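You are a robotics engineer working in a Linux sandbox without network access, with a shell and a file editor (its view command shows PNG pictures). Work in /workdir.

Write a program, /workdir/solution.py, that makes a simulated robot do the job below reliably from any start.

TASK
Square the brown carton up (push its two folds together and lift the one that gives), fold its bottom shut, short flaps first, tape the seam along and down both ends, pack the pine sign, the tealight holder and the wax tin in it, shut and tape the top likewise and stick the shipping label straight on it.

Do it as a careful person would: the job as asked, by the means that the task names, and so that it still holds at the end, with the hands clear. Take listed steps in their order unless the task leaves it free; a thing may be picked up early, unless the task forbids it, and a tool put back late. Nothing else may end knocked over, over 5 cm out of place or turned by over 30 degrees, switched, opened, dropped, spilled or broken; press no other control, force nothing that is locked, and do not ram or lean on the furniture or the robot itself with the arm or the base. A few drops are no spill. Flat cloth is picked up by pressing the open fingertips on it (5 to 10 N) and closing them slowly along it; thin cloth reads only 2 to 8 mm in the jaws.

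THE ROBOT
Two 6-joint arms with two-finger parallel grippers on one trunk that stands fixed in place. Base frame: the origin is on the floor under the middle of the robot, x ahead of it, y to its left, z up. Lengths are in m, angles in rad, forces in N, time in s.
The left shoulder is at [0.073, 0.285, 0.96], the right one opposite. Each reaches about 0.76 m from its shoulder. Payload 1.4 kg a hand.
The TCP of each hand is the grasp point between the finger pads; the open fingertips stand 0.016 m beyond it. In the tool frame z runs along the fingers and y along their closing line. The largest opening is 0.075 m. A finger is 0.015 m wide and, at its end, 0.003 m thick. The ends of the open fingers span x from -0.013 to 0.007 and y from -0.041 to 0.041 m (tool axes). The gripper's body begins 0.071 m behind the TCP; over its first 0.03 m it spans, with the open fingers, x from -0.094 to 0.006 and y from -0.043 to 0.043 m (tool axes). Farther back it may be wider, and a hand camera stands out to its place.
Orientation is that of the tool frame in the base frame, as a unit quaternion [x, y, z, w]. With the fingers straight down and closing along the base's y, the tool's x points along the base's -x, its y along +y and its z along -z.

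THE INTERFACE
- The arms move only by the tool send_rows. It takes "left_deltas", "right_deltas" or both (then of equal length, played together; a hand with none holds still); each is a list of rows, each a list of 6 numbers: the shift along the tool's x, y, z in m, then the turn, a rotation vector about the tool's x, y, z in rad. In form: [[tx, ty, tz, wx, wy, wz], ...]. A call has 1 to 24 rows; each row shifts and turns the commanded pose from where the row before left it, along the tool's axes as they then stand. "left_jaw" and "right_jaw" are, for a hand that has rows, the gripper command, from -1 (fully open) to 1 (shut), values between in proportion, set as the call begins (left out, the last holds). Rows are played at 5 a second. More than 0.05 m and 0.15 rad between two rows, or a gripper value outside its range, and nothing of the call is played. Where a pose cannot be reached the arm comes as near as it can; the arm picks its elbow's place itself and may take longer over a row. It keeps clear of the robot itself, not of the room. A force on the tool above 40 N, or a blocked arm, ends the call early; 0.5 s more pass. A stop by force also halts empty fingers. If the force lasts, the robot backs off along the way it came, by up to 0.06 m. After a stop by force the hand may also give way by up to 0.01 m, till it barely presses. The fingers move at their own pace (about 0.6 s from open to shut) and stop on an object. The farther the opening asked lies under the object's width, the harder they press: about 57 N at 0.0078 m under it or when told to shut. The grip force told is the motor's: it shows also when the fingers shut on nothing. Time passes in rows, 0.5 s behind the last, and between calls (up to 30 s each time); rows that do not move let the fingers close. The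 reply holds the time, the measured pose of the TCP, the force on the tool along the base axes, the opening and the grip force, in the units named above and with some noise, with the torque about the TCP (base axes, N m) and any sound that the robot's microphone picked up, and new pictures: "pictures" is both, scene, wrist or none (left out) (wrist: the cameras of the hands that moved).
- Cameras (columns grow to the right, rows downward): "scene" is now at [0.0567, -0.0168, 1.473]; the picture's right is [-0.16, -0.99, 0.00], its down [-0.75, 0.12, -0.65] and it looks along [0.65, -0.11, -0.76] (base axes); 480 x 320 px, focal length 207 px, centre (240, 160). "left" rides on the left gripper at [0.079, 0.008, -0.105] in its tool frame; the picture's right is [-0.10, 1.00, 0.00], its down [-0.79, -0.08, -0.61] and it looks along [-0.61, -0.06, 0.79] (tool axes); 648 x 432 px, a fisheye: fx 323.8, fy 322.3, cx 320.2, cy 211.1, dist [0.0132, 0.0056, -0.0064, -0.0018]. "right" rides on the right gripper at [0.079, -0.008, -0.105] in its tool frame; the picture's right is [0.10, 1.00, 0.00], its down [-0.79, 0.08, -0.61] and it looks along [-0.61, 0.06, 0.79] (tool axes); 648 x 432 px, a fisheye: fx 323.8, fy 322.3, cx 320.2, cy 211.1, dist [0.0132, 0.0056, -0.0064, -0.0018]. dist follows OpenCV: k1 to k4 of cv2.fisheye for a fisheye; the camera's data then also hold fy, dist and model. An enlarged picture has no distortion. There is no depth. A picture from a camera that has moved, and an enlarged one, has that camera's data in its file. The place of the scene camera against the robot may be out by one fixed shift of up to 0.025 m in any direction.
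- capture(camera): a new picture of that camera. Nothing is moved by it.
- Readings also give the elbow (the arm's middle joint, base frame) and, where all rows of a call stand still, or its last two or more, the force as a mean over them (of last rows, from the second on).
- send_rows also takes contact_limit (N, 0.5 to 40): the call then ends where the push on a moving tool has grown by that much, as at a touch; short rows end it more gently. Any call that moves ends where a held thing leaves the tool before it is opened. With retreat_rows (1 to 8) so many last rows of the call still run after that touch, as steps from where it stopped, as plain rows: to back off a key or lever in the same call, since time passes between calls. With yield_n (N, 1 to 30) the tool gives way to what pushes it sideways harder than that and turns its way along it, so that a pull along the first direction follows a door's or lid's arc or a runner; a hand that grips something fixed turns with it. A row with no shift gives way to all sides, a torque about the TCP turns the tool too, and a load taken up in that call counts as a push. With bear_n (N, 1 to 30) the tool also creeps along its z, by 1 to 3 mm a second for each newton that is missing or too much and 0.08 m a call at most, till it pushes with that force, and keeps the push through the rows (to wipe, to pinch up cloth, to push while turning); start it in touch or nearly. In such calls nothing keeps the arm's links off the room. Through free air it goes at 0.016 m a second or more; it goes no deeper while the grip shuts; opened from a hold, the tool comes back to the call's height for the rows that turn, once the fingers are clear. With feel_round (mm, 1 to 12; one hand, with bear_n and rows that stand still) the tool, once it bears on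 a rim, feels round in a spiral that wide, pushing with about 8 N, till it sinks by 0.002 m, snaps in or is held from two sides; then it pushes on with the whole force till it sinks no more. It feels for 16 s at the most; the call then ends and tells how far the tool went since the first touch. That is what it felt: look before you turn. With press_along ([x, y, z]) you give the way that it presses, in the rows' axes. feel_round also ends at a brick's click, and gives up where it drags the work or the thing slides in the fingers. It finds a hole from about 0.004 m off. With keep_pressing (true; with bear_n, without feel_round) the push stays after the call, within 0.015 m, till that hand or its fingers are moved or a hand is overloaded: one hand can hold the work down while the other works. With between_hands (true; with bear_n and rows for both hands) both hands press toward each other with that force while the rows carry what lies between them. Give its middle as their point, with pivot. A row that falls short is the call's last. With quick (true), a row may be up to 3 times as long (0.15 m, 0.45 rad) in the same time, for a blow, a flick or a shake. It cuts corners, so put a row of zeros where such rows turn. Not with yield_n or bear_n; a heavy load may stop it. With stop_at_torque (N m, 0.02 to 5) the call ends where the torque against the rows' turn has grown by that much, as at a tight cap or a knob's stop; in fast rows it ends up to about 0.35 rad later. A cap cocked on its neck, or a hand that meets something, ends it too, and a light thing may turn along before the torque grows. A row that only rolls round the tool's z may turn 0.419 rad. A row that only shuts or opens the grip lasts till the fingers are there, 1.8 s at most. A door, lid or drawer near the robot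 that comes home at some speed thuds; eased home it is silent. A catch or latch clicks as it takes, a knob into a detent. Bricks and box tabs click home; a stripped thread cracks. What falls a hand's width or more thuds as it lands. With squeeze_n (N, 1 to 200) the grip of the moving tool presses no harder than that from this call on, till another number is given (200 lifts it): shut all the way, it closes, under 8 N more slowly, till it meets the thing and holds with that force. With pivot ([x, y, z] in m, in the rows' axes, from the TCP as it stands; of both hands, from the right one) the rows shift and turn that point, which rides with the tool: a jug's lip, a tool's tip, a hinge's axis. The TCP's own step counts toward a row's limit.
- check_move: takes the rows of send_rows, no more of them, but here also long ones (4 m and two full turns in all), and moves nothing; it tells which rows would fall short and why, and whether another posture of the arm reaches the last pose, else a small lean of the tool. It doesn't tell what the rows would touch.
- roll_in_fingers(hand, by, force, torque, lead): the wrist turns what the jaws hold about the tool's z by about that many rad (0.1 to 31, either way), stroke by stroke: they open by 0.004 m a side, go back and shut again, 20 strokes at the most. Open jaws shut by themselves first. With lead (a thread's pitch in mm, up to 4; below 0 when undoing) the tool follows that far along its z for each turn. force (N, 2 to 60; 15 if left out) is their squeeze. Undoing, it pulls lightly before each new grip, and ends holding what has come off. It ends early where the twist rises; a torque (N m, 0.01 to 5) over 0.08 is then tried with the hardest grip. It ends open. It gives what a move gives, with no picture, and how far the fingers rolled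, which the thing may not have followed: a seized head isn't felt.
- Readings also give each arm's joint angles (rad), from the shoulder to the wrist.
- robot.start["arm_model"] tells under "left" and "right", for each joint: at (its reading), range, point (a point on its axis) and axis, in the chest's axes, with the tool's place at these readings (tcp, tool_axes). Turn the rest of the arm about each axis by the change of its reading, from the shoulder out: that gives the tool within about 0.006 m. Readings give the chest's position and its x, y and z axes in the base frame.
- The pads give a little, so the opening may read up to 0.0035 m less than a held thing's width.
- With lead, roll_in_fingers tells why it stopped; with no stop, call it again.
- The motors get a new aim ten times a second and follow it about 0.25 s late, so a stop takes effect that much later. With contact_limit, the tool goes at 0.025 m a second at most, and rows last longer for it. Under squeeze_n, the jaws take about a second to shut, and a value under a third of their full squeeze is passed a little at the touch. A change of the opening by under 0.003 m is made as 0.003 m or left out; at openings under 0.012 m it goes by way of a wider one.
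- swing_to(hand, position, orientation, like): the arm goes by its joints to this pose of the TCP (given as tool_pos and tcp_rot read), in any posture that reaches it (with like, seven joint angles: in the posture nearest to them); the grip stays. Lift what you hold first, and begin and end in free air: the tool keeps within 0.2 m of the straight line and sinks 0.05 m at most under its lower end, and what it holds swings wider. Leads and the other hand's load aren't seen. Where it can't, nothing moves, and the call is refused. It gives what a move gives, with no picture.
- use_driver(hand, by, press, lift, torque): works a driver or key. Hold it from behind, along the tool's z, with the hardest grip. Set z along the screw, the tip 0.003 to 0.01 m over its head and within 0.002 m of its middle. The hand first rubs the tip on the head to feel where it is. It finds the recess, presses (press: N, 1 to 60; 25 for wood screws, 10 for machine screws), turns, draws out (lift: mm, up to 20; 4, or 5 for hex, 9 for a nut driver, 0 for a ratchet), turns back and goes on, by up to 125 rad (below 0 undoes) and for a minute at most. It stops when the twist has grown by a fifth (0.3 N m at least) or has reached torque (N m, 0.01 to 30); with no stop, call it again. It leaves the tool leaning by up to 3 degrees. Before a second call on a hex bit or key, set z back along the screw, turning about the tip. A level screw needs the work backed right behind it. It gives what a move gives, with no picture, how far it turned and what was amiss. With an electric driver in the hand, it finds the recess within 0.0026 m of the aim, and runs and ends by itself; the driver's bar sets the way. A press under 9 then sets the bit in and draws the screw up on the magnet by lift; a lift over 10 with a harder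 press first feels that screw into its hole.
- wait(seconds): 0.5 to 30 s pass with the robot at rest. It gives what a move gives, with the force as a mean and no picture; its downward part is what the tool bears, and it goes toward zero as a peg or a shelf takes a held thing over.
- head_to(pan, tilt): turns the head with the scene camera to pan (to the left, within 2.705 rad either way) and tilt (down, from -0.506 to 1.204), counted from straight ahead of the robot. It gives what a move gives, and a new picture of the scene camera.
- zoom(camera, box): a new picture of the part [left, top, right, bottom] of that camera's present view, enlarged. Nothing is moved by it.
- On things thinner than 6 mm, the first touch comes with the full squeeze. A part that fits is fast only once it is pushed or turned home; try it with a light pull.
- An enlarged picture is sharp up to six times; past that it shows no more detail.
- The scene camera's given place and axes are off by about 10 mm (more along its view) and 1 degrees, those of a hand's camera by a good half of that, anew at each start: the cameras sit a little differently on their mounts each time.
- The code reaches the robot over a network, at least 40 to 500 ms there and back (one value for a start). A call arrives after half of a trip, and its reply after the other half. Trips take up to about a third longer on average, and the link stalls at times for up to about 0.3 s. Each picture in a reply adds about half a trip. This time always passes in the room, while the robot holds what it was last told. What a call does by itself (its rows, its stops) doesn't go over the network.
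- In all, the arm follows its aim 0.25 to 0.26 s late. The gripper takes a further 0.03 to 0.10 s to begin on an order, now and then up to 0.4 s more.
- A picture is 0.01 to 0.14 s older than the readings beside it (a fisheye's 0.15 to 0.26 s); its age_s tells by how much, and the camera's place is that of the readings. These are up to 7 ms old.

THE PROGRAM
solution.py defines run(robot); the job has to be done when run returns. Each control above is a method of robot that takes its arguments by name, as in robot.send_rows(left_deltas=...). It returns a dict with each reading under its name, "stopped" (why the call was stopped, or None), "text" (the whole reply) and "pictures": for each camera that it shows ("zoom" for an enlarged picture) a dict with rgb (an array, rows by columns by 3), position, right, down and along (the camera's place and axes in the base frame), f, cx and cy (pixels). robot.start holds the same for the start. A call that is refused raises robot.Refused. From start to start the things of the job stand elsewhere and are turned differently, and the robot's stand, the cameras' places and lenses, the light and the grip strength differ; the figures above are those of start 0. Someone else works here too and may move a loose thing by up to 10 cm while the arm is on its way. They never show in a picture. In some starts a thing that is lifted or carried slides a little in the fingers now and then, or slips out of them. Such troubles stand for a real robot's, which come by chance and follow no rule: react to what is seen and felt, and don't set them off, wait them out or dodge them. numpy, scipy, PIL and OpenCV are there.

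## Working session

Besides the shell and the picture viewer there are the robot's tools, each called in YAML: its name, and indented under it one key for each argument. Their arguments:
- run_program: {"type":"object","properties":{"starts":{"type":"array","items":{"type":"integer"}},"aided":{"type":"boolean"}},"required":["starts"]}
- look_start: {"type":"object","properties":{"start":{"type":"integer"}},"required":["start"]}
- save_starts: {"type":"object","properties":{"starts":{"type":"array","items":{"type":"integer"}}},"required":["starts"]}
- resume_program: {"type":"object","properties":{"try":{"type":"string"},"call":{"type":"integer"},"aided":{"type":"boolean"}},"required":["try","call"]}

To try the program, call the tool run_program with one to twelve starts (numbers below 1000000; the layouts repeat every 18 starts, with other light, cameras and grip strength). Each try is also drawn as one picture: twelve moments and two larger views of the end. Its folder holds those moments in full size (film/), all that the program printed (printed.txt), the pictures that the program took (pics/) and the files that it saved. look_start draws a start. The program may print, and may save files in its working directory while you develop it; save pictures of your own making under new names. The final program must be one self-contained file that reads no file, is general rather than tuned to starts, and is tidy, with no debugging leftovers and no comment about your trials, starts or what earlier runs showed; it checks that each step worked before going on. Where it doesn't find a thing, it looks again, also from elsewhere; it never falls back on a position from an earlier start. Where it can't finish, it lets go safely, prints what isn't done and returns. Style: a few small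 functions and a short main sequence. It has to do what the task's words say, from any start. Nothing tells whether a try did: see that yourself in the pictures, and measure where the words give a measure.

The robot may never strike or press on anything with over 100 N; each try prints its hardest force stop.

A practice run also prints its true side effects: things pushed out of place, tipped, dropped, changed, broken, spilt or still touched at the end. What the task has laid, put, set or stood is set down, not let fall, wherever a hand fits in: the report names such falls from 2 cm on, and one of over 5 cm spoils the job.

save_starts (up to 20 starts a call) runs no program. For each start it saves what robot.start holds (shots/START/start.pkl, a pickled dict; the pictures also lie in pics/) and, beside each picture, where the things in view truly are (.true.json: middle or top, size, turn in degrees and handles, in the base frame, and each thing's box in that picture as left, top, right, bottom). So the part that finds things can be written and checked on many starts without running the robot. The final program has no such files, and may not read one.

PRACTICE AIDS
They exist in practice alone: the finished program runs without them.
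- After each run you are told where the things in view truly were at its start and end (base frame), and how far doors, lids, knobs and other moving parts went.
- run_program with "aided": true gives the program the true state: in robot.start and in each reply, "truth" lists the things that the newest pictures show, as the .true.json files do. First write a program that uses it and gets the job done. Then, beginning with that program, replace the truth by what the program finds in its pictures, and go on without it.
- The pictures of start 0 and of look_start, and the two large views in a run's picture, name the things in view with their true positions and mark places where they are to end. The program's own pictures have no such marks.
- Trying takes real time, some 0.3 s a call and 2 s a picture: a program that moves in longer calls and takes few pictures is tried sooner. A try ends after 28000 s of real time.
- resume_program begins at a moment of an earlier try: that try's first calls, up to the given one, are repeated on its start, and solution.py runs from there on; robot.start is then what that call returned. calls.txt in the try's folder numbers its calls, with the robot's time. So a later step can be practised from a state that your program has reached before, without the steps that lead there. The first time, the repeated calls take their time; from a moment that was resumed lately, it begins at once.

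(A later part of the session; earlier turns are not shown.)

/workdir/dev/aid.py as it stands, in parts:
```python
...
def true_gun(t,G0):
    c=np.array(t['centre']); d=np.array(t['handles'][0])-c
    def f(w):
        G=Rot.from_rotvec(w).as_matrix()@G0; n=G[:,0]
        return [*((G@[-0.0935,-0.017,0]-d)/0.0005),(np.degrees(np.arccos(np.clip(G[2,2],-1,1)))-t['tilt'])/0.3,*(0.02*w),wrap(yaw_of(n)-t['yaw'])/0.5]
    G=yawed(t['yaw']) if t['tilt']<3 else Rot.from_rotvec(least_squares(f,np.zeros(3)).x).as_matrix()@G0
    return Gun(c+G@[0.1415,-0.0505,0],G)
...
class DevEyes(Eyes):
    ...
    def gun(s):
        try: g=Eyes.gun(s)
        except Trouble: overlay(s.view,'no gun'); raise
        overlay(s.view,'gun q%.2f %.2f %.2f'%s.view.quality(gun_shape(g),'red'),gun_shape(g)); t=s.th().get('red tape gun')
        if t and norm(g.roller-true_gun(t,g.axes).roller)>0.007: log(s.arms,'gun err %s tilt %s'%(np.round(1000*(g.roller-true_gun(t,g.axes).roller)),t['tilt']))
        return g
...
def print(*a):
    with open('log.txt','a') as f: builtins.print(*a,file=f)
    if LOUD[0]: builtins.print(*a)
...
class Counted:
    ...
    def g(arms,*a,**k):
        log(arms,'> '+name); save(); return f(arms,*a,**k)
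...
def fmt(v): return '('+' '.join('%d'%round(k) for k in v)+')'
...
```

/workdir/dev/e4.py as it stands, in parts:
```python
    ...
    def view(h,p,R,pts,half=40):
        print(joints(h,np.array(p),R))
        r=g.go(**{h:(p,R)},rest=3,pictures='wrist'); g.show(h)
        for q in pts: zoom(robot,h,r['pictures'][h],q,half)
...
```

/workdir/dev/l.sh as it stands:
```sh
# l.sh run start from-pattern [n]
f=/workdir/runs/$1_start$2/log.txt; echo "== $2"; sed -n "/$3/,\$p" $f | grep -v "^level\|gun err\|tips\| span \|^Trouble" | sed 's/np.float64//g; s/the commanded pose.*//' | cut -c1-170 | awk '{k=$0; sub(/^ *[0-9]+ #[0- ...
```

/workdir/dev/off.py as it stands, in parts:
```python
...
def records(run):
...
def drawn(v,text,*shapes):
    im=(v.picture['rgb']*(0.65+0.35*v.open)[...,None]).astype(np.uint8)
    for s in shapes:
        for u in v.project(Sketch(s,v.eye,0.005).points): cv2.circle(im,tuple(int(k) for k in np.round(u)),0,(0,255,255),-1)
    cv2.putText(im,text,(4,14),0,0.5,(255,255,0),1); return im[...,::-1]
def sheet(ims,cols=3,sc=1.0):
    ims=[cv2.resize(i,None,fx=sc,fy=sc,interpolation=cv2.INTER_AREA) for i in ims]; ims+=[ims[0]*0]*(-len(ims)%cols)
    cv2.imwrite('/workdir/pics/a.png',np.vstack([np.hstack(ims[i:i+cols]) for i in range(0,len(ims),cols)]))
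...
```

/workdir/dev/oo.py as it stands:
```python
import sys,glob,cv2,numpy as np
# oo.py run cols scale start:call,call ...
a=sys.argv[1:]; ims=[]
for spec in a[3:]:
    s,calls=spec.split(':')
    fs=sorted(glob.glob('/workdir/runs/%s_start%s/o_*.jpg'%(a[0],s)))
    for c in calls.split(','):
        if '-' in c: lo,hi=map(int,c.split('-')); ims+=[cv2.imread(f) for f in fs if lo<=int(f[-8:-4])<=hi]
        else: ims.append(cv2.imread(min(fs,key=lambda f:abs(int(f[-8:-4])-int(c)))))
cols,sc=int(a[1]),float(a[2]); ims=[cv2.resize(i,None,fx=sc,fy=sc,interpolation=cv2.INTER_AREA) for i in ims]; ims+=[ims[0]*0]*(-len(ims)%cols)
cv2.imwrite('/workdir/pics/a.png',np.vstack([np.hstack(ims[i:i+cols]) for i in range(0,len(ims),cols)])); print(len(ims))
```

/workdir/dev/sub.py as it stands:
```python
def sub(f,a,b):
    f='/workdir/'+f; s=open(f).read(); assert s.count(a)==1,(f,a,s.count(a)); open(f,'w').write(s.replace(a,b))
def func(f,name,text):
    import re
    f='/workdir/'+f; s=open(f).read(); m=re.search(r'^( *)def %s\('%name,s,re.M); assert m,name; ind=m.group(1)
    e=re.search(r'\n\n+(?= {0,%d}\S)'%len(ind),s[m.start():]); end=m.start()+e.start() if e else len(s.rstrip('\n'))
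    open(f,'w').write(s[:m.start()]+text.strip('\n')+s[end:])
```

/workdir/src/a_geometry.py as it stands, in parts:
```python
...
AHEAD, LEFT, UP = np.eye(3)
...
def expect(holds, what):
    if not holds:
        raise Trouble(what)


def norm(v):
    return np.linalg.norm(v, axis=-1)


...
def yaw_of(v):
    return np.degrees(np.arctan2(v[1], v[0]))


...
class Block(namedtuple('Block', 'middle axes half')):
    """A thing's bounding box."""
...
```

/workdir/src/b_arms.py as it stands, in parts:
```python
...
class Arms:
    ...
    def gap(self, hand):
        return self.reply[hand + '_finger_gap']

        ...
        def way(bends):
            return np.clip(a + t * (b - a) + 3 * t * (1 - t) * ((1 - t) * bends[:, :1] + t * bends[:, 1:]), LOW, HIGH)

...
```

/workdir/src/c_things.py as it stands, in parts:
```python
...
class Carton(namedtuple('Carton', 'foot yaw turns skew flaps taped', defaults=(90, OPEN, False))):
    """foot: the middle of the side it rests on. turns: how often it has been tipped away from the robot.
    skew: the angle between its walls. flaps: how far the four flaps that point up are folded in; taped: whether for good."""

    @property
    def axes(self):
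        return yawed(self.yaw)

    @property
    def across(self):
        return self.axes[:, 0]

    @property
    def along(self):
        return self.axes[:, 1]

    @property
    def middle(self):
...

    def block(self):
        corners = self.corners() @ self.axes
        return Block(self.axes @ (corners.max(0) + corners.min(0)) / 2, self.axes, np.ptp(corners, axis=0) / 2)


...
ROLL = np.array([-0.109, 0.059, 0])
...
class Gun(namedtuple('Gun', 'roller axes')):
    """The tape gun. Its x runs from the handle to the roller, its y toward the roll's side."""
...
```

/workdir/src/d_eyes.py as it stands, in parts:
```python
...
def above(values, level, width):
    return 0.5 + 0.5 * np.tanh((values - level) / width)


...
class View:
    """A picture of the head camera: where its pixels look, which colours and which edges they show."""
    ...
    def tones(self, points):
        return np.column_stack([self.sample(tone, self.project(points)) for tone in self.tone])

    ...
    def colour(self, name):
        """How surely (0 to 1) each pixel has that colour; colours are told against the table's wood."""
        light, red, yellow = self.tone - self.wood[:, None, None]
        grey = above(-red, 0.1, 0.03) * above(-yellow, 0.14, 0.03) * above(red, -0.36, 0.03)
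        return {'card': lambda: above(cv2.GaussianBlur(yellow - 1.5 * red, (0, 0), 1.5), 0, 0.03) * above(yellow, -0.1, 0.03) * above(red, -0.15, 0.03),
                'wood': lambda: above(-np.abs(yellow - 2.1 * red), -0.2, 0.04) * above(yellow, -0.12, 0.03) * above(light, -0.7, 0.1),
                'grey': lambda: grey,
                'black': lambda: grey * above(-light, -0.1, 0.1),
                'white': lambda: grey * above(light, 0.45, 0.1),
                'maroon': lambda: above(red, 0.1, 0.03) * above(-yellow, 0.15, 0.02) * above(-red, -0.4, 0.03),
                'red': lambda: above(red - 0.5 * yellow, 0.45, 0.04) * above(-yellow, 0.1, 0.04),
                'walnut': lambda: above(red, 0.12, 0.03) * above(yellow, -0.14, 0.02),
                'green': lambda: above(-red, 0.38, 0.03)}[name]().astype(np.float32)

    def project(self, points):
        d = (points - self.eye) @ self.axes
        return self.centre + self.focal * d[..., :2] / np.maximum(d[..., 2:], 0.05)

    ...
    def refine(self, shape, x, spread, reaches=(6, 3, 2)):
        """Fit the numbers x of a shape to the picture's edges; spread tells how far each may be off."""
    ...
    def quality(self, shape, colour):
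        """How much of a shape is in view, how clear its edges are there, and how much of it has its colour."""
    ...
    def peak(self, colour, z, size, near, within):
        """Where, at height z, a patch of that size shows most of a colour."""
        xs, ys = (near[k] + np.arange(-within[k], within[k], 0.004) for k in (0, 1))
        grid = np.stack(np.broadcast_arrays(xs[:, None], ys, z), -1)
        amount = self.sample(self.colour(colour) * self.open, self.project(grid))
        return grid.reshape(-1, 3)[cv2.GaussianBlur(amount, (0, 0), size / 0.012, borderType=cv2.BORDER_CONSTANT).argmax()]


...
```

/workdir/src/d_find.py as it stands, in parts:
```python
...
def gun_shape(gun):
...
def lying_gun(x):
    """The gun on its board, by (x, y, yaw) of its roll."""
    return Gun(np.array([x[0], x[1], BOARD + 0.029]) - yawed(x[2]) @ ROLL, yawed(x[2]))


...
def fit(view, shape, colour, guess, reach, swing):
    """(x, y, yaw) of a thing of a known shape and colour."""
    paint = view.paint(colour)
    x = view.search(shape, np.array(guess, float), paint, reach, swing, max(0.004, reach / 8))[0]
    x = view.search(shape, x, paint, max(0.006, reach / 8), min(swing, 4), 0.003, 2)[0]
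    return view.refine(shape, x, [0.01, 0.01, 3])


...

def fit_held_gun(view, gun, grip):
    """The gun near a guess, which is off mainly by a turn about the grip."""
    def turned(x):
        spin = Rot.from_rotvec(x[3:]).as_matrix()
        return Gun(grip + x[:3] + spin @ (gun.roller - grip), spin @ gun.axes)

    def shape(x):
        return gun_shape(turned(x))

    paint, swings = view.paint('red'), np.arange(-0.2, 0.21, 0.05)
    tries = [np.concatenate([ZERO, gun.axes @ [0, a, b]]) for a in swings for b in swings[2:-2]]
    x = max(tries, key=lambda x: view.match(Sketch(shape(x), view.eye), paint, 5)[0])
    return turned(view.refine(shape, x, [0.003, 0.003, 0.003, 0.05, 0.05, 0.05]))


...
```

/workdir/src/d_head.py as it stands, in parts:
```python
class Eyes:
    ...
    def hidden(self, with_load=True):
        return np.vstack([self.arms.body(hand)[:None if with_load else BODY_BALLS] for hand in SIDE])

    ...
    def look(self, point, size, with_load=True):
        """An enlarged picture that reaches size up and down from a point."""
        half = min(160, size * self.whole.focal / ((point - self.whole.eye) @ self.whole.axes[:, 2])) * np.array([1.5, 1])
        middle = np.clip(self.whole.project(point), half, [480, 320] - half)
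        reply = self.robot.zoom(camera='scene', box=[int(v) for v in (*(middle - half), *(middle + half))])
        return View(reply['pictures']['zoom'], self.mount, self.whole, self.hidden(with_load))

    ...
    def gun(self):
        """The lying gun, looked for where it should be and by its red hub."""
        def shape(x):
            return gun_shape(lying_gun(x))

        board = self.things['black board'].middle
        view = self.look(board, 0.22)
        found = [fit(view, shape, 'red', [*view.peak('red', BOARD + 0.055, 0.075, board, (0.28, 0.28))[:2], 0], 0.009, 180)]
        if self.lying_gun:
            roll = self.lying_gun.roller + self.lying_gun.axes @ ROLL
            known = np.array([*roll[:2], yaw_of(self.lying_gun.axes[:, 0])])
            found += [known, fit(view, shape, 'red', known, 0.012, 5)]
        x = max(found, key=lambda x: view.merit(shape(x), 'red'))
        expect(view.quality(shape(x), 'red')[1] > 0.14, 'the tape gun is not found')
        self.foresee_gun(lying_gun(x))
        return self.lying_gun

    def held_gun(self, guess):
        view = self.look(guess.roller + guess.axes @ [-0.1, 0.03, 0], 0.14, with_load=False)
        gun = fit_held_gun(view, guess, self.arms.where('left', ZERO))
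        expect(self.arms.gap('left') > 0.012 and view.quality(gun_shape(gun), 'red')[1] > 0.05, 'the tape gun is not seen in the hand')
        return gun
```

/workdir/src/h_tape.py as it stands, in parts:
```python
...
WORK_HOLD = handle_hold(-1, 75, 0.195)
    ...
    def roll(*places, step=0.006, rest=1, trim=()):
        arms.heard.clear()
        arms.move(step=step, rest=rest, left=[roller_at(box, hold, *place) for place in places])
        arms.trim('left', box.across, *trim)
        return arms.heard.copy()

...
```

```bash
cd /workdir; cat > /tmp/t1.py <<'E'
exec(open('/workdir/dev/off.py').read())
ims=[]
for run in sorted(glob.glob('/workdir/runs/150_start*'))+sorted(glob.glob('/workdir/runs/147_start*')):
  run=run.split('/')[-1]
  for d in records(run+'/../'+run):
    if d['tag']!='held_gun': continue
    tcp,R=d['pose']['left']; guess=WORK_HOLD.gun(tcp,R)
    out=[]
    for mode in (0,1):
        hid=d['hidden']; eye=d['pic']['position']
        if mode: hid=hid[norm(hid[:,:3]-eye)<norm(guess.roller+guess.axes@ROLL-eye)+0.03]
        v=View(d['pic'],d['mount'],d['w'],hid); g=fit_held_gun(v,guess,tcp); t=d['th'].get('red tape gun')
        out.append('q%.2f %.2f %.2f off %s err %s'%(*v.quality(gun_shape(g),'red'),fmt(1000*(g.roller-guess.roller)),fmt(1000*(g.roller-true_gun(t,g.axes).roller)) if t else '?'))
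    print(run,d['call'],' | '.join(out))
    if '16' in run: ims.append(drawn(v,run,gun_shape(g)))
sheet(ims,2,1.5)
E
python3 /tmp/t1.py
```

```text
150_start10 400 q0.74 0.16 0.29 off (-3 -13 3) err (-5 -9 5) | q0.74 0.16 0.29 off (-3 -13 3) err (-5 -9 5)
150_start10 412 q0.52 0.21 0.16 off (-2 -6 -1) err (-1 -4 0) | q0.63 0.19 0.13 off (-2 -6 -1) err (-1 -4 0)
150_start14 253 q0.74 0.17 0.32 off (4 1 -1) err (5 5 -5) | q0.74 0.17 0.32 off (4 1 -1) err (5 5 -5)
150_start14 265 q0.49 0.17 0.19 off (-2 1 -1) err (2 4 -2) | q0.60 0.19 0.11 off (-3 1 -1) err (2 5 -2)
150_start16 272 q0.75 0.01 0.16 off (19 22 -7) err (24 18 -12) | q0.75 0.01 0.16 off (19 22 -7) err (24 18 -12)
150_start16 312 q0.74 0.04 0.25 off (-16 -3 3) err (-11 -4 -3) | q0.74 0.04 0.25 off (-16 -3 3) err (-11 -4 -3)
150_start3 253 q0.74 0.12 0.09 off (14 -4 0) err (6 -7 -9) | q0.74 0.12 0.09 off (14 -4 0) err (6 -7 -9)
150_start3 265 q0.58 0.20 0.08 off (7 -1 2) err (1 -3 -3) | q0.69 0.20 0.06 off (5 -2 3) err (-1 -5 -2)
150_start3 476 q0.73 0.15 0.19 off (8 -1 1) err (2 -4 -4) | q0.73 0.15 0.19 off (8 -1 1) err (2 -4 -4)
150_start3 488 q0.51 0.21 0.07 off (7 -4 1) err (0 -7 -4) | q0.63 0.21 0.05 off (6 -4 1) err (0 -7 -4)
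150_start4 260 q0.73 0.12 0.19 off (0 -1 -3) err (3 -7 0) | q0.73 0.12 0.19 off (0 -1 -3) err (3 -7 0)
150_start4 272 q0.41 0.07 0.02 off (-38 -1 7) err (-32 -5 12) | q0.63 0.02 0.02 off (-9 0 1) err (-3 -4 6)
150_start4 303 q0.75 0.17 0.17 off (0 -1 -3) err (3 -8 -1) | q0.75 0.17 0.17 off (0 -1 -3) err (3 -8 -1)
150_start4 307 q0.39 0.06 0.01 off (-10 0 2) err (-2 -6 6) | q0.62 0.04 0.01 off (-9 1 1) err (-1 -5 6)
150_start9 261 q0.72 0.18 0.26 off (3 -2 -1) err (1 1 0) | q0.72 0.18 0.26 off (3 -2 -1) err (1 1 0)
150_start9 273 q0.49 0.20 0.15 off (-3 -2 -1) err (2 2 2) | q0.67 0.20 0.10 off (-3 -2 -1) err (1 1 2)
150_start9 479 q0.74 0.19 0.22 off (1 1 -1) err (0 3 0) | q0.74 0.19 0.22 off (1 1 -1) err (0 3 0)
150_start9 491 q0.50 0.20 0.19 off (-4 -3 -1) err (-1 1 1) | q0.61 0.20 0.14 off (-4 -3 -1) err (-1 1 1)
147_start0 281 q0.74 0.19 0.11 off (-3 -4 -1) err (-3 -5 0) | q0.74 0.19 0.11 off (-3 -4 -1) err (-3 -5 0)
147_start0 293 q0.52 0.12 0.00 off (-14 -9 1) err (-14 -8 5) | q0.66 0.18 0.01 off (-2 -3 -2) err (-2 -3 2)
147_start14 325 q0.73 0.16 0.27 off (20 -11 1) err (3 2 -1) | q0.73 0.16 0.27 off (20 -11 1) err (3 2 -1)
147_start14 337 q0.49 0.19 0.13 off (15 -9 -4) err (3 1 2) | q0.62 0.19 0.09 off (15 -9 -3) err (3 1 2)
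147_start3 240 q0.75 0.12 0.05 off (10 -4 1) err (4 -6 -6) | q0.75 0.12 0.05 off (10 -4 1) err (4 -6 -6)
147_start3 252 q0.57 0.19 0.07 off (7 -3 1) err (1 -6 -3) | q0.68 0.18 0.06 off (7 -4 2) err (0 -6 -3)
147_start3 454 q0.76 0.14 0.14 off (16 1 -1) err (9 -2 -8) | q0.76 0.14 0.14 off (16 1 -1) err (9 -2 -8)
147_start4 246 q0.73 0.14 0.19 off (-3 0 -3) err (1 -7 -1) | q0.73 0.14 0.19 off (-3 0 -3) err (1 -7 -1)
147_start4 258 q0.50 0.07 0.02 off (-9 0 0) err (-3 -7 4) | q0.66 0.06 0.01 off (-9 0 0) err (-3 -7 4)
147_start4 460 q0.70 0.01 0.15 off (-9 3 2) err (-3 -7 8) | q0.70 0.01 0.15 off (-9 3 2) err (-3 -7 8)
```

```bash
cd /workdir; cat > /tmp/t1.py <<'E'
exec(open('/workdir/dev/off.py').read())
ims=[]
for run,call in (('150_start16',272),('150_start4',272),('147_start4',460),('150_start3',253)):
  for d in records(run+'/../'+run):
    if d['tag']!='held_gun' or d['call']!=call: continue
    tcp,R=d['pose']['left']; guess=WORK_HOLD.gun(tcp,R)
    hid=d['hidden']; eye=d['pic']['position']
    hid=hid[norm(hid[:,:3]-eye)<norm(guess.roller+guess.axes@ROLL-eye)+0.03]
    v=View(d['pic'],d['mount'],d['w'],hid); g=fit_held_gun(v,guess,tcp); t=d['th'].get('red tape gun')
    ims+=[drawn(v,run+' fit',gun_shape(g)),drawn(v,'true',gun_shape(true_gun(t,guess.axes))),np.repeat((255*v.colour('red'))[...,None],3,2).astype(np.uint8)]
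    p=guess.roller+guess.axes@(ROLL+[0.025,0,0.026]); print(v.tones(np.array([p,p+guess.axes@[-0.05,0,0],p+guess.axes@[0.02,0,0]]))-v.wood)
sheet(ims,3,1.0)
E
python3 /tmp/t1.py
```

```text
[[-1.04   1.    -0.013]
 [-0.584  0.392  0.452]
 [-0.682  0.768  0.128]]
[[-1.122  1.121 -0.05 ]
 [-1.11   0.302  0.646]
 [-1.04   1.045  0.027]]
[[-1.049  1.044  0.036]
 [-0.878  0.33   0.709]
 [-1.043  1.036  0.041]]
[[-0.818  0.829  0.294]
 [-0.831  0.972  0.02 ]
 [ 0.009  0.109  0.177]]
```

View /workdir/pics/a.png

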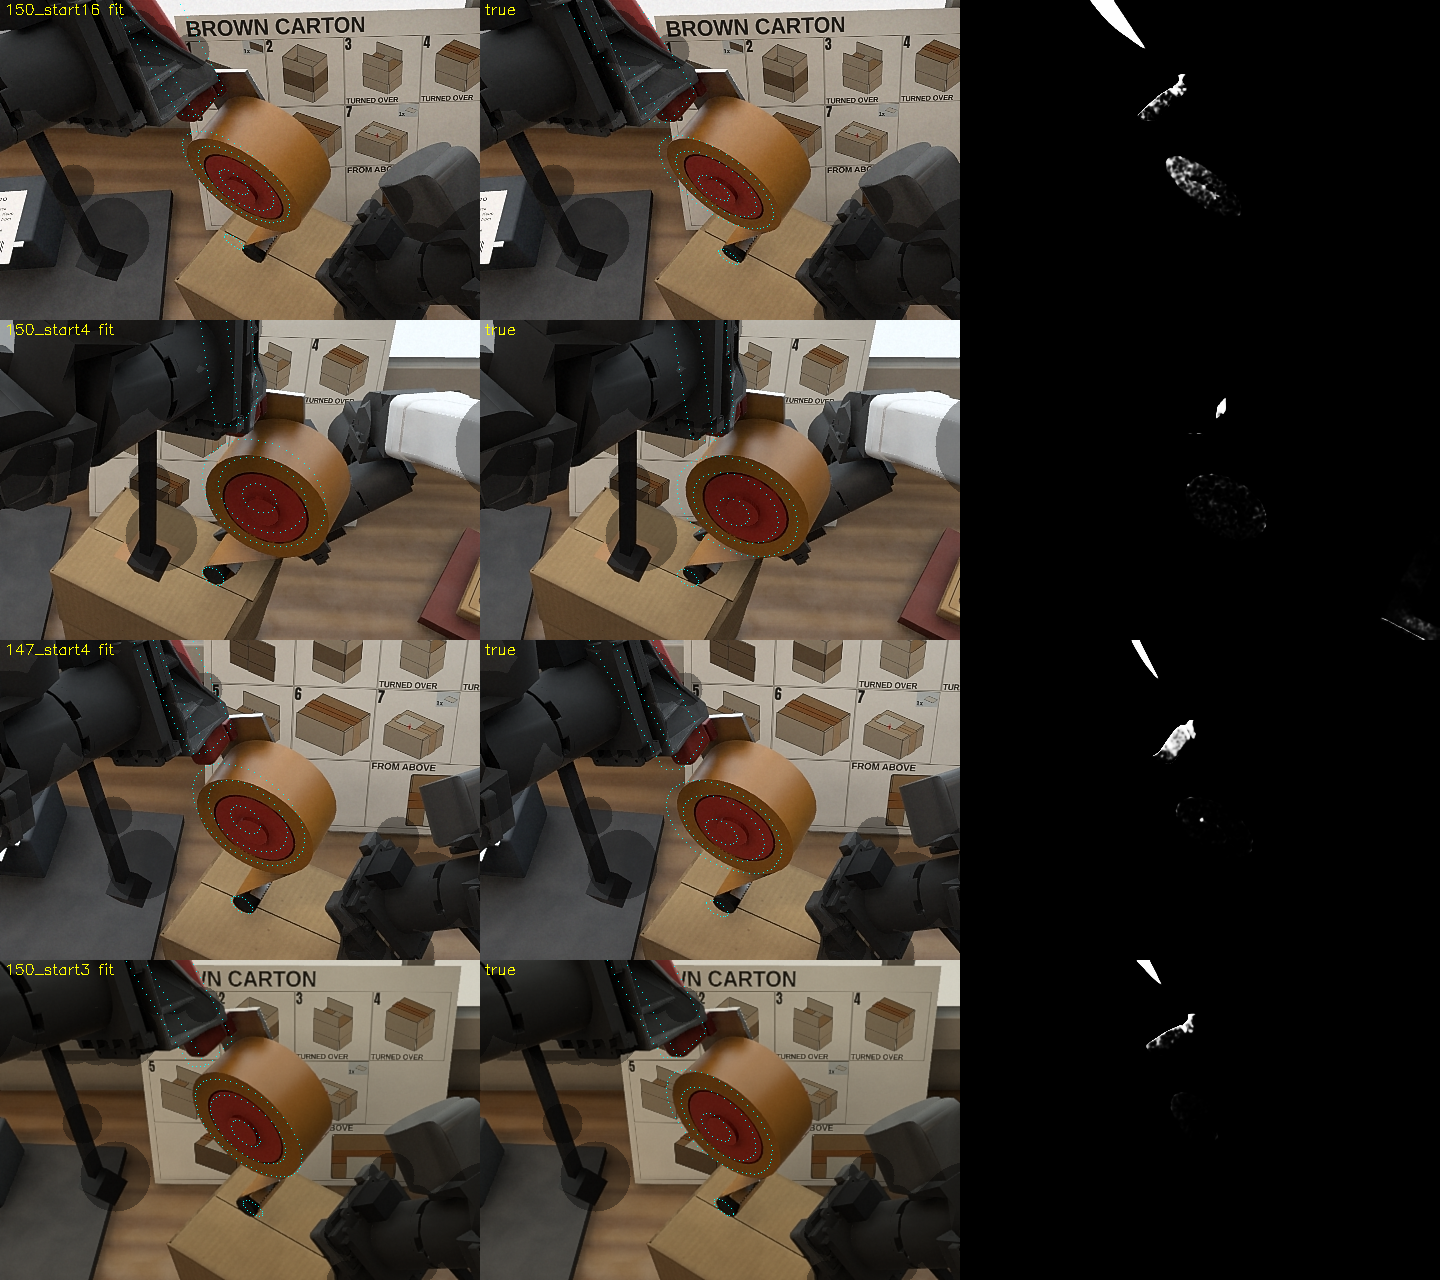

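```bash
cd /workdir; cat > /tmp/e.py <<'E'
exec(open('/workdir/dev/sub.py').read())
sub('src/d_eyes.py',"""                'red': lambda: above(red - 0.5 * yellow, 0.45, 0.04) * above(-yellow, 0.1, 0.04),
""","""                'red': lambda: np.maximum(above(red - 0.5 * yellow, 0.45, 0.04) * above(-yellow, 0.1, 0.04), above(red - yellow, 0.6, 0.06)),
""")
func('src/d_find.py','fit_held_gun','''def fit_held_gun(view, gun, grip):
    """The gun near a guess, which is off mainly by a turn about the grip; its red hub leads the way."""
    def turned(x):
        spin = Rot.from_rotvec(x[3:]).as_matrix()
        return Gun(grip + x[:3] + spin @ (gun.roller - grip), spin @ gun.axes)

    spread, hub = np.repeat([0.003, 0.05], 3), view.project(view.peak('red', gun.hub[2], 0.05, gun.hub, (0.05, 0.05)))
    x = spread * least_squares(lambda x: [*(view.project(turned(spread * x).hub) - hub), *x], np.zeros(6)).x
    return turned(view.refine(lambda x: gun_shape(turned(x)), x, spread, (6, 4, 3, 2)))
''')
sub('src/c_things.py','''    def block(self):
        return Block(self.roller''','''    @property
    def hub(self):
        return self.roller + self.axes @ (ROLL + 0.026 * UP)

    def block(self):
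        return Block(self.roller''')
sub('src/d_head.py','''        return View(reply['pictures']['zoom'], self.mount, self.whole, self.hidden(with_load))''','''        hidden = self.hidden(with_load)
        return View(reply['pictures']['zoom'], self.mount, self.whole, hidden[norm(hidden[:, :3] - self.whole.eye) < norm(point - self.whole.eye) + size / 2])''')
sub('src/d_head.py','''            roll = self.lying_gun.roller + self.lying_gun.axes @ ROLL
            known = np.array([*roll[:2], yaw_of(self.lying_gun.axes[:, 0])])''','''            known = np.array([*self.lying_gun.hub[:2], yaw_of(self.lying_gun.axes[:, 0])])''')
E
python3 /tmp/e.py; cat > /tmp/t1.py <<'E'
exec(open('/workdir/dev/off.py').read())
ims=[]
for run in sorted(glob.glob('/workdir/runs/150_start*'))+sorted(glob.glob('/workdir/runs/147_start*')):
  run=run.split('/')[-1]; off=None
  for d in records(run+'/../'+run):
    if d['tag']=='gun' and d['th'].get('red tape gun') and off is None:
        v=d['view'](); shape=lambda x:gun_shape(lying_gun(x)); tg=true_gun(d['th']['red tape gun'],np.eye(3)); x=fit(v,shape,'red',[*tg.hub[:2],yaw_of(tg.axes[:,0])],0.012,5); off=lying_gun(x).roller-tg.roller
    if d['tag']!='held_gun': continue
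    tcp,R=d['pose']['left']; guess=WORK_HOLD.gun(tcp,R)
    hid=d['hidden']; eye=d['pic']['position']
    hid=hid[norm(hid[:,:3]-eye)<norm(guess.roller+guess.axes@ROLL-eye)+0.07]
    v=View(d['pic'],d['mount'],d['w'],hid); g=fit_held_gun(v,guess,tcp); t=d['th'].get('red tape gun')
    print(run,d['call'],'q%.2f %.2f %.2f off %s err %s lying %s'%(*v.quality(gun_shape(g),'red'),fmt(1000*(g.roller-guess.roller)),fmt(1000*(g.roller-true_gun(t,g.axes).roller)) if t else '?',fmt(1000*off)))
    if '16' in run or 'start4' in run: ims.append(drawn(v,run,gun_shape(g)))
sheet(ims,3,1)
E
python3 /tmp/t1.py
```

```text
150_start10 400 q0.74 0.17 0.66 off (-4 -8 2) err (-6 -5 4) lying (-2 6 0)
150_start10 412 q0.64 0.19 0.66 off (-2 -7 -1) err (-1 -5 0) lying (-2 6 0)
150_start14 253 q0.74 0.17 0.71 off (4 1 -1) err (6 5 -5) lying (-2 3 0)
150_start14 265 q0.63 0.18 0.76 off (-3 1 -1) err (2 4 -2) lying (-2 3 0)
150_start16 272 q0.75 0.10 0.50 off (0 2 -4) err (5 -2 -10) lying (8 16 0)
150_start16 312 q0.76 0.11 0.53 off (0 1 -4) err (5 -1 -9) lying (8 16 0)
150_start3 253 q0.73 0.16 0.71 off (0 -11 8) err (-8 -15 -1) lying (4 -9 0)
150_start3 265 q0.68 0.20 0.54 off (4 -1 3) err (-2 -4 -1) lying (4 -9 0)
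150_start3 476 q0.74 0.18 0.66 off (7 -1 3) err (1 -4 -2) lying (4 -9 0)
150_start3 488 q0.64 0.21 0.55 off (6 -4 1) err (-1 -7 -4) lying (4 -9 0)
150_start4 260 q0.74 0.18 0.64 off (0 -2 -4) err (3 -7 -1) lying (1 -8 0)
150_start4 272 q0.69 0.17 0.70 off (-6 -5 -6) err (-1 -9 0) lying (1 -8 0)
150_start4 303 q0.75 0.17 0.63 off (-3 -2 -3) err (0 -9 -1) lying (1 -8 0)
150_start4 307 q0.71 0.15 0.71 off (-7 -5 -6) err (1 -11 -1) lying (1 -8 0)
150_start9 261 q0.74 0.19 0.60 off (2 0 -1) err (1 3 -1) lying (13 -1 0)
150_start9 273 q0.67 0.20 0.71 off (-5 -3 -2) err (0 0 2) lying (13 -1 0)
150_start9 479 q0.74 0.18 0.65 off (-2 -5 1) err (-3 -3 2) lying (13 -1 0)
150_start9 491 q0.63 0.20 0.73 off (-4 -3 -2) err (-1 1 1) lying (13 -1 0)
147_start0 281 q0.75 0.17 0.57 off (-6 -11 1) err (-6 -12 2) lying (0 3 0)
147_start0 293 q0.68 0.15 0.46 off (-8 -11 -1) err (-8 -10 3) lying (0 3 0)
147_start14 325 q0.73 0.16 0.59 off (20 -11 1) err (2 2 -1) lying (-2 2 0)
147_start14 337 q0.64 0.15 0.83 off (11 -10 -2) err (-1 0 3) lying (-2 2 0)
147_start3 240 q0.73 0.17 0.65 off (4 -5 6) err (-3 -7 0) lying (4 -9 0)
147_start3 252 q0.68 0.17 0.51 off (7 -8 2) err (0 -10 -3) lying (4 -9 0)
147_start3 454 q0.74 0.19 0.61 off (4 -3 5) err (-3 -6 -1) lying (4 -9 0)
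147_start4 246 q0.73 0.16 0.61 off (-1 1 -4) err (3 -7 -2) lying (1 -8 0)
147_start4 258 q0.69 0.16 0.65 off (-7 -3 -6) err (-1 -10 -1) lying (1 -8 0)
147_start4 460 q0.73 0.16 0.57 off (-3 2 -8) err (3 -7 -2) lying (1 -8 0)
```

```bash
cd /workdir; cat > /tmp/e.py <<'E'
exec(open('/workdir/dev/sub.py').read())
sub('src/d_head.py',"""        expect(self.arms.gap('left') > 0.012 and view.quality(gun_shape(gun), 'red')[1] > 0.05, 'the tape gun is not seen in the hand')""",
"""        expect(self.arms.gap('left') > 0.012 and view.quality(gun_shape(gun), 'red')[2] > 0.25, 'the tape gun is not seen in the hand')""")
E
python3 /tmp/e.py; sh dev/l.sh 150 0 "STEP 2" 90; python3 dev/oo.py 150 4 0.75 0:160-172,230-250
```

```text
== 0
 198 #116 STEP 2 squaring the carton up
 198 #117 > lay_out
 214 #126 BOX 0 (0.375 0.010) y-1 a2
 214 #126 > push_folds
 232 #138 BOX 0 (0.375 0.010) y-2 a52
 239 #141 BOX 0 (0.377 -0.092) y-2 a66
 255 #145 BOX 0 (0.374 -0.109) y-3 a70
 255 #145 > press_over
 279 #154 BOX 0 (0.369 -0.141) y-1 a93 TRUE 0 (0.370 -0.132) y-1 a91
 279 #154 STEP 3 standing it bottom up
 279 #155 BOX 0 (0.369 -0.141) y-1 a93 TRUE 0 (0.370 -0.132) y-1 a91
 279 #155 > shift
{'left': (10, 45), 'right': (10, 45)} [0.012, 0.012]
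 279 #156 BOX 0 (0.369 -0.140) y-1 a93 TRUE 0 (0.370 -0.132) y-1 a91
 294 #164 BOX 0 (0.408 -0.124) y-3 a91
 294 #164 > stand_up
((0.025, 30), 0.02)
 306 #170 BOX 0 (0.397 -0.125) y-2 a91 TRUE 0 (0.376 -0.120) y-3 a92 OFF -20 1 Q 0.89 0.06 0.92
 306 #171 BOX 0 (0.397 -0.153) y-3 a101 TRUE 0 (0.376 -0.120) y-3 a92 OFF -20 1 Q 0.88 0.08 0.94
#171 T turn_to>stand_up>approach>carton_place>carton>find_carton: the carton is not found
 306 #172 > let_go
     #174 REACH right [ 0.22  -0.501  1.041] [-0.9  0.1  1.4  1.6 -0.   0. ] [-0.08]
 321 #181 BOX 0 (0.388 -0.112) y3 a91
 321 #183 > shift
{'left': (10, 45), 'right': (10, 45)} [0.012, 0.012]
 340 #193 BOX 0 (0.414 -0.124) y-1 a91
 340 #193 > stand_up
((0.025, 30), 0.02)
 352 #199 BOX 0 (0.410 -0.142) y-1 a91 TRUE 0 (0.397 -0.119) y0 a86 OFF -10 -0 Q 0.90 0.11 0.96
 359 #202 BOX 0 (0.405 -0.144) y3 a91 TRUE 0 (0.397 -0.117) y4 a82 OFF -6 0 Q 0.84 0.10 0.91
 359 #203 BOX 0 (0.403 -0.117) y2 a81 OFF -6 0
 365 #205 BOX 0 (0.400 -0.118) y6 a81
 384 #214 BOX 1 (0.367 -0.016) y0 a79[-3  0 -2  0]
 384 #214 STEP 4 easing the short bottom flaps
 384 #214 > ease_short_flaps
 384 #215 BOX 1 (0.367 -0.016) y0 a79[-3  0 -2  3]
 412 #227 STEP 5 folding the short bottom flaps
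 412 #228 BOX 1 (0.377 -0.011) y9 a88[  0  -2 -17 -12]
 435 #241 BOX 1 (0.431 0.007) y13 a99[-27  91  91  42] TRUE 1 (0.377 0.005) y55 a56[-11  -9   8   4] Q 0.94 -0.00 0.69
 435 #242 BOX 1 (0.389 -0.006) y56 a55[-12  -7  -3  12] TRUE 1 (0.377 0.005) y56 a56[-11  -9   8   4]
 435 #242 > ease_short_flaps
 435 #243 BOX 1 (0.375 0.003) y56 a56[-10  -7   8   2]
 449 #247 BOX 1 (0.361 0.034) y53 a56[-10  -7   8   2] TRUE 1 (0.269 0.015) y-234 a66[-10 -18   2   4] OFF 13 -18 Q 0.58 -0.08 0.36
 449 #248 BOX 1 (0.254 0.017) y12 a107[-21  60  24  20] TRUE 1 (0.269 0.015) y-234 a66[-10 -18   2   4] OFF 13 -18 Q 0.87 0.08 0.66
#248 T fold_short_flaps>ease_bottom>ease_short_flaps>approach>carton_place>carton>find_carton: the carton is not found
 449 #249 > let_go
     #250 REACH left [0.278 0.059 1.051] [-1.   0.2  1.3  1.6  0.4 -1.3] [-0.06]
 461 #257 BOX 1 (0.326 0.022) y59 a66[-47  71   6  40] TRUE 1 (0.268 0.015) y-234 a66[-10 -18   6   4] OFF 13 -18 Q 0.97 0.05 0.66
#257 T take_stock>find_carton: the carton is not found
FAILED step 5 #258
16
```

View /workdir/pics/a.png

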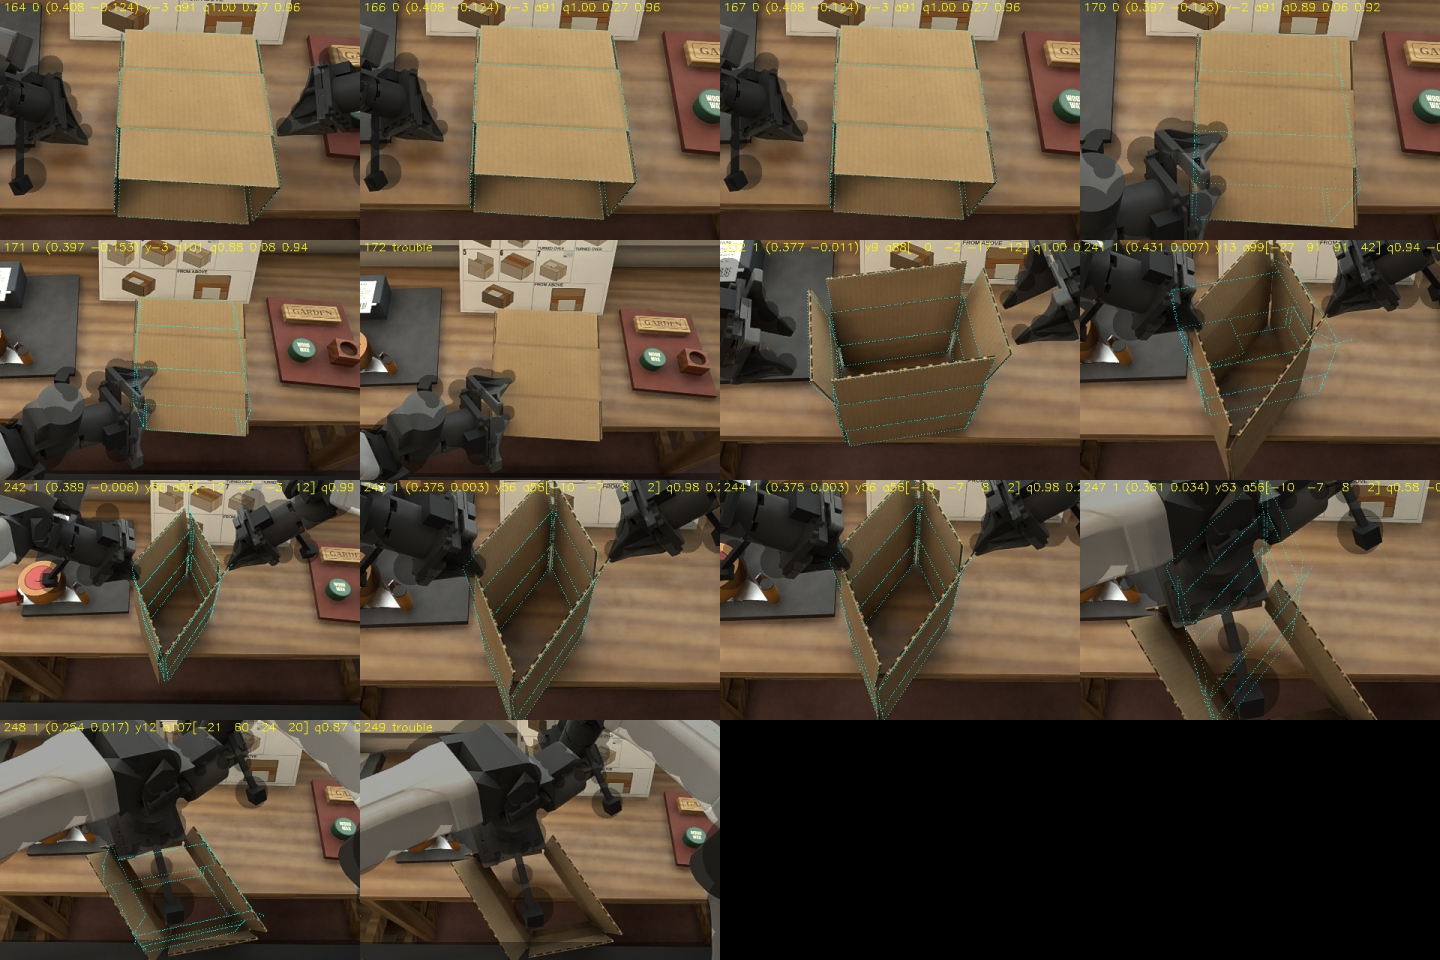

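```bash
cd /workdir; sh dev/l.sh 150 10 "STEP 1 " 110 | cut -c1-130
```

```text
== 10
 175 #102 STEP 1 laying the tape gun aside
 175 #103 > pick_gun
#110 T move_gun>put_gun>set_down>travel>play: the arm was stopped: stopped in row 7 (left hand): the held thing left the tool; 
 192 #111 > let_go
     #113 REACH right [ 0.232 -0.498  1.034] [-0.9  0.1  1.4  1.6 -0.  -0. ] [-0.04]
     #115 REACH right [ 0.235 -0.505  1.059] [-0.9  0.1  1.4  1.6 -0.  -0. ] [-0.04]
 202 #122 > pick_gun
 232 #136 STEP 2 squaring the carton up
 232 #137 BOX 0 (0.401 0.186) y-6 a2 ?
 232 #137 > lay_out
 246 #145 BOX 0 (0.380 0.093) y-3 a2
 246 #145 > push_folds
 261 #154 BOX 0 (0.378 0.071) y-2 a2
 261 #154 > lay_out
 272 #162 BOX 0 (0.372 0.093) y1 a2
 272 #162 > push_folds
 286 #171 BOX 0 (0.374 0.067) y1 a2
 286 #171 > lay_out
 296 #179 BOX 0 (0.385 0.089) y-3 a2
 296 #179 > push_folds
 311 #188 BOX 0 (0.383 0.066) y-1 a2
 311 #188 > lay_out
 321 #196 BOX 0 (0.378 0.093) y0 a2
 321 #196 > push_folds
 336 #205 BOX 0 (0.378 0.064) y1 a2
 336 #205 > lay_out
 346 #213 BOX 0 (0.390 0.092) y-4 a2
 346 #213 > push_folds
 360 #222 BOX 0 (0.385 0.067) y-2 a2
 360 #222 > lay_out
 370 #230 BOX 0 (0.378 0.098) y-1 a2
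 370 #230 > push_folds
 387 #239 BOX 0 (0.377 0.070) y1 a2
 387 #239 > lay_out
 397 #247 BOX 0 (0.376 0.094) y0 a2
 397 #247 > push_folds
 411 #256 BOX 0 (0.375 0.067) y1 a2
 411 #256 > lay_out
 421 #264 BOX 0 (0.381 0.090) y-3 a2
 421 #264 > push_folds
 441 #276 BOX 0 (0.380 0.086) y-4 a48
 451 #280 BOX 0 (0.371 -0.086) y-3 a63
 467 #284 BOX 0 (0.367 -0.092) y0 a66
 467 #284 > press_over
#292 T square_up: the carton is not square
 492 #293 > let_go
 501 #301 BOX 0 (0.364 -0.109) y7 a92
 501 #303 STEP 3 standing it bottom up
 501 #304 > shift
{'left': (10, 45), 'right': (10, 38)} [0.012, -0.013]
 521 #313 BOX 0 (0.381 -0.035) y-20 a92
 521 #313 > stand_up
((0.035, 40), 0.02)
 552 #328 BOX 1 (0.368 0.035) y-0 a86[ 2 -6  0 -1]
 552 #328 STEP 4 easing the short bottom flaps
 552 #328 > ease_short_flaps
 575 #339 STEP 5 folding the short bottom flaps
 575 #340 BOX 1 (0.381 0.027) y1 a88[  2  -1 -13   9] TRUE 1 (0.381 0.026) y1 a88[  1  -2 -14 -14]
 583 #344 BOX 1 (0.381 0.026) y1 a88[  2  -1 -13   9] TRUE 1 (0.381 0.026) y1 a88[  1  -2 -14 -14]
 602 #355 BOX 1 (0.391 0.023) y2 a88[-1 -1 99 92] TRUE 1 (0.391 0.023) y2 a87[ -1  -2 101 102]
 602 #355 STEP 6 shutting and taping the bottom
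 602 #356 BOX 1 (0.391 0.023) y2 a87[-1 -1 99 92] TRUE 1 (0.391 0.023) y2 a87[ -1  -2 101 102]
 602 #356 > shut_long_flaps
 602 #357 BOX 1 (0.391 0.023) y2 a87[-1 -1 99 92] TRUE 1 (0.391 0.023) y2 a87[ -1  -2 101 102]
 602 #357 > tow
 602 #358 BOX 1 (0.391 0.023) y2 a87[-1 -1 99 92] TRUE 1 (0.391 0.023) y2 a87[ -1  -2 101 102]
 618 #366 BOX 1 (0.372 0.033) y-26 a87[-1 -1 99 92]
 621 #369 BOX 1 (0.370 0.033) y-26 a87[-1  0 93 85] TRUE 1 (0.370 0.032) y-26 a87[-1 -1 94 93]
 621 #369 > crease_long_flaps
 621 #370 BOX 1 (0.370 0.033) y-26 a87[-1  0 93 85] TRUE 1 (0.370 0.032) y-26 a87[-1 -1 94 93]
 626 #372 BOX 1 (0.370 0.033) y-26 a87[-1  0 93 85] TRUE 1 (0.370 0.032) y-26 a88[-1 -1 94 93]
 638 #380 BOX 1 (0.370 0.027) y-29 a88[51 47 95 87]
 656 #389 BOX 1 (0.372 0.027) y-29 a88[86 91 90 90]
 656 #389 > pick_gun
 674 #400 held gun off [ -3. -13.   3.] [-4.  0.  1.] true [ 2. -4. -2.]
 674 #400 > tack
     #402 heard: rip
     #403 heard: rip
     #404 heard: snap
 687 #406 BOX 1 (0.377 0.030) y-28 a88[86 91 90 90]
 687 #407 BOX 1 (0.377 0.032) y-29 a90[90 90 90 90]
 700 #412 held gun off [ 4.  9. -1.] [ 3. -1.  1.] true [ 2. 11. -1.]
 700 #412 > run_strip
     #416 heard: rip
     #417 heard: rip
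     #420 heard: rip
     #421 heard: rip
     #422 heard: rip
     #423 heard: rip
     #430 heard: rip
     #432 heard: rip
     #433 heard: rip
     #434 heard: snap
STRIP True
 784 #451 STEP 7 turning the carton upright
 784 #452 > lay_down
 784 #453 > shift
{'left': (38, 70, -90), 'right': (30, 70, 90)} [0.012, 0.012]
 799 #462 BOX 1 (0.385 0.032) y1 a90[90 90 90 90]
({'left': (26, 35, -90), 'right': (26, 35, 90)}, 0.012)
 819 #471 BOX 2 (0.416 0.028) y1 a90 TRUE 2 (0.416 0.024) y1 a88
 819 #471 > shift
{'left': (10, 45), 'right': (10, 45)} [0.012, 0.012]
 819 #472 BOX 2 (0.416 0.028) y1 a90 TRUE 2 (0.416 0.024) y1 a88
 832 #480 BOX 2 (0.424 0.031) y-12 a90 TRUE 2 (0.423 0.027) y-12 a88
 832 #480 > stand_up
 838 #482 BOX 2 (0.424 0.031) y-12 a90 TRUE 2 (0.423 0.027) y-12 a88
((0.035, 40), 0.02)
 838 #483 BOX 2 (0.424 0.031) y-12 a90 TRUE 2 (0.423 0.027) y-12 a88
 863 #495 BOX 3 (0.374 0.028) y1 a90[ 4 -3  0  0]
```

```bash
cd /workdir; sh dev/l.sh 150 14 "STEP 7 " 30;  sh dev/l.sh 150 7 "STEP 5 " 40; python3 dev/oo.py 150 4 0.75 14:300-326 7:212-240
```

```text
== 14
 601 #302 STEP 7 turning the carton upright
 601 #303 > lay_down
 601 #304 > shift
{'left': (30, 58, -90), 'right': (30, 85, 90)} [0.012, 0.012]
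 609 #307 BOX 1 (0.352 -0.015) y-32 a90[90 90 90 90] TRUE 1 (0.348 -0.020) y-32 a87[90 90 92 97]
 620 #313 BOX 1 (0.378 -0.036) y1 a90[90 90 90 90] TRUE 1 (0.376 -0.042) y1 a87[90 90 92 97]
({'left': (26, 35, -90), 'right': (26, 35, 90)}, 0.012)
 620 #314 BOX 1 (0.378 -0.036) y1 a90[90 90 90 90] TRUE 1 (0.376 -0.042) y1 a87[90 90 92 97]
 640 #322 BOX 2 (0.379 -0.024) y5 a90 TRUE 1 (0.416 -0.031) y3 a88[90 90 92 97] OFF 44 -4 Q 1.00 0.05 0.80
 640 #323 BOX 1 (0.393 -0.024) y5 a90[90 90 90 90] TRUE 1 (0.415 -0.031) y3 a88[90 90 92 97] OFF 44 -4 Q 0.99 0.09 0.92
 640 #323 > lay_down
 640 #324 BOX 1 (0.394 -0.024) y5 a90[90 90 90 90] TRUE 1 (0.415 -0.031) y3 a88[90 90 92 97] OFF 44 -4 Q 0.98 0.05 0.95
 640 #325 BOX 1 (0.394 -0.024) y5 a90[90 90 90 90] TRUE 1 (0.415 -0.031) y3 a88[90 90 92 97] OFF 44 -4 Q 0.98 0.08 0.92
#325 T turn_to>lay_down>slide>carton>find_carton: the carton is not found
 640 #326 > let_go
 653 #334 BOX 1 (0.366 -0.026) y18 a90[90 90 90 90] ? Q 1.00 0.08 0.93
#334 T take_stock>find_carton: the carton is not found
FAILED step 7 #335
== 7
 347 #189 STEP 5 folding the short bottom flaps
 347 #190 BOX 1 (0.404 -0.024) y0 a90[  4  -3 -16 -12]
 371 #204 BOX 1 (0.414 -0.028) y-3 a88[ 3 -2 96 96]
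 371 #204 STEP 6 shutting and taping the bottom
 371 #205 > shut_long_flaps
 371 #206 > tow
 386 #215 BOX 1 (0.398 -0.023) y-25 a88[ 3 -2 96 97] TRUE 1 (0.394 -0.021) y-26 a88[ 1 -4 89 92]
 389 #218 BOX 1 (0.395 -0.026) y-26 a87[ 3 -3 89 83] TRUE 1 (0.394 -0.023) y-26 a88[ 1 -4 89 91]
 389 #218 > crease_long_flaps
 389 #219 BOX 1 (0.395 -0.026) y-26 a87[ 3 -3 89 83] TRUE 1 (0.394 -0.023) y-26 a88[ 1 -4 89 91]
 405 #229 BOX 1 (0.400 -0.037) y-28 a88[54 46 88 91] TRUE 1 (0.399 -0.031) y-29 a88[47 47 89 91]
 414 #232 BOX 1 (0.401 -0.035) y-29 a88[54 46 88 91] TRUE 1 (0.399 -0.031) y-29 a88[47 47 89 91]
 417 #234 BOX 1 (0.401 -0.034) y-29 a88[54 46 88 91] TRUE 1 (0.399 -0.031) y-29 a88[47 47 89 91]
 422 #238 BOX 1 (0.395 -0.036) y-33 a86[50 81 90 90] TRUE 1 (0.393 -0.031) y-34 a88[47 90 90 91]
#238 T seal>shut_long_flaps: the long flaps are not shut
 422 #239 > let_go
 436 #249 BOX 1 (0.389 -0.032) y-33 a86[51 51 90 87] ?
 436 #251 > shut_long_flaps
 448 #257 BOX 1 (0.389 -0.033) y-33 a86[52 51 90 85] TRUE 1 (0.387 -0.028) y-34 a87[47 53 89 91]
 454 #261 BOX 1 (0.385 -0.033) y-35 a85[45 84 90 90] TRUE 1 (0.383 -0.028) y-35 a87[42 90 90 91]
#261 T seal>shut_long_flaps: the long flaps are not shut
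FAILED step 6 #262
24
```

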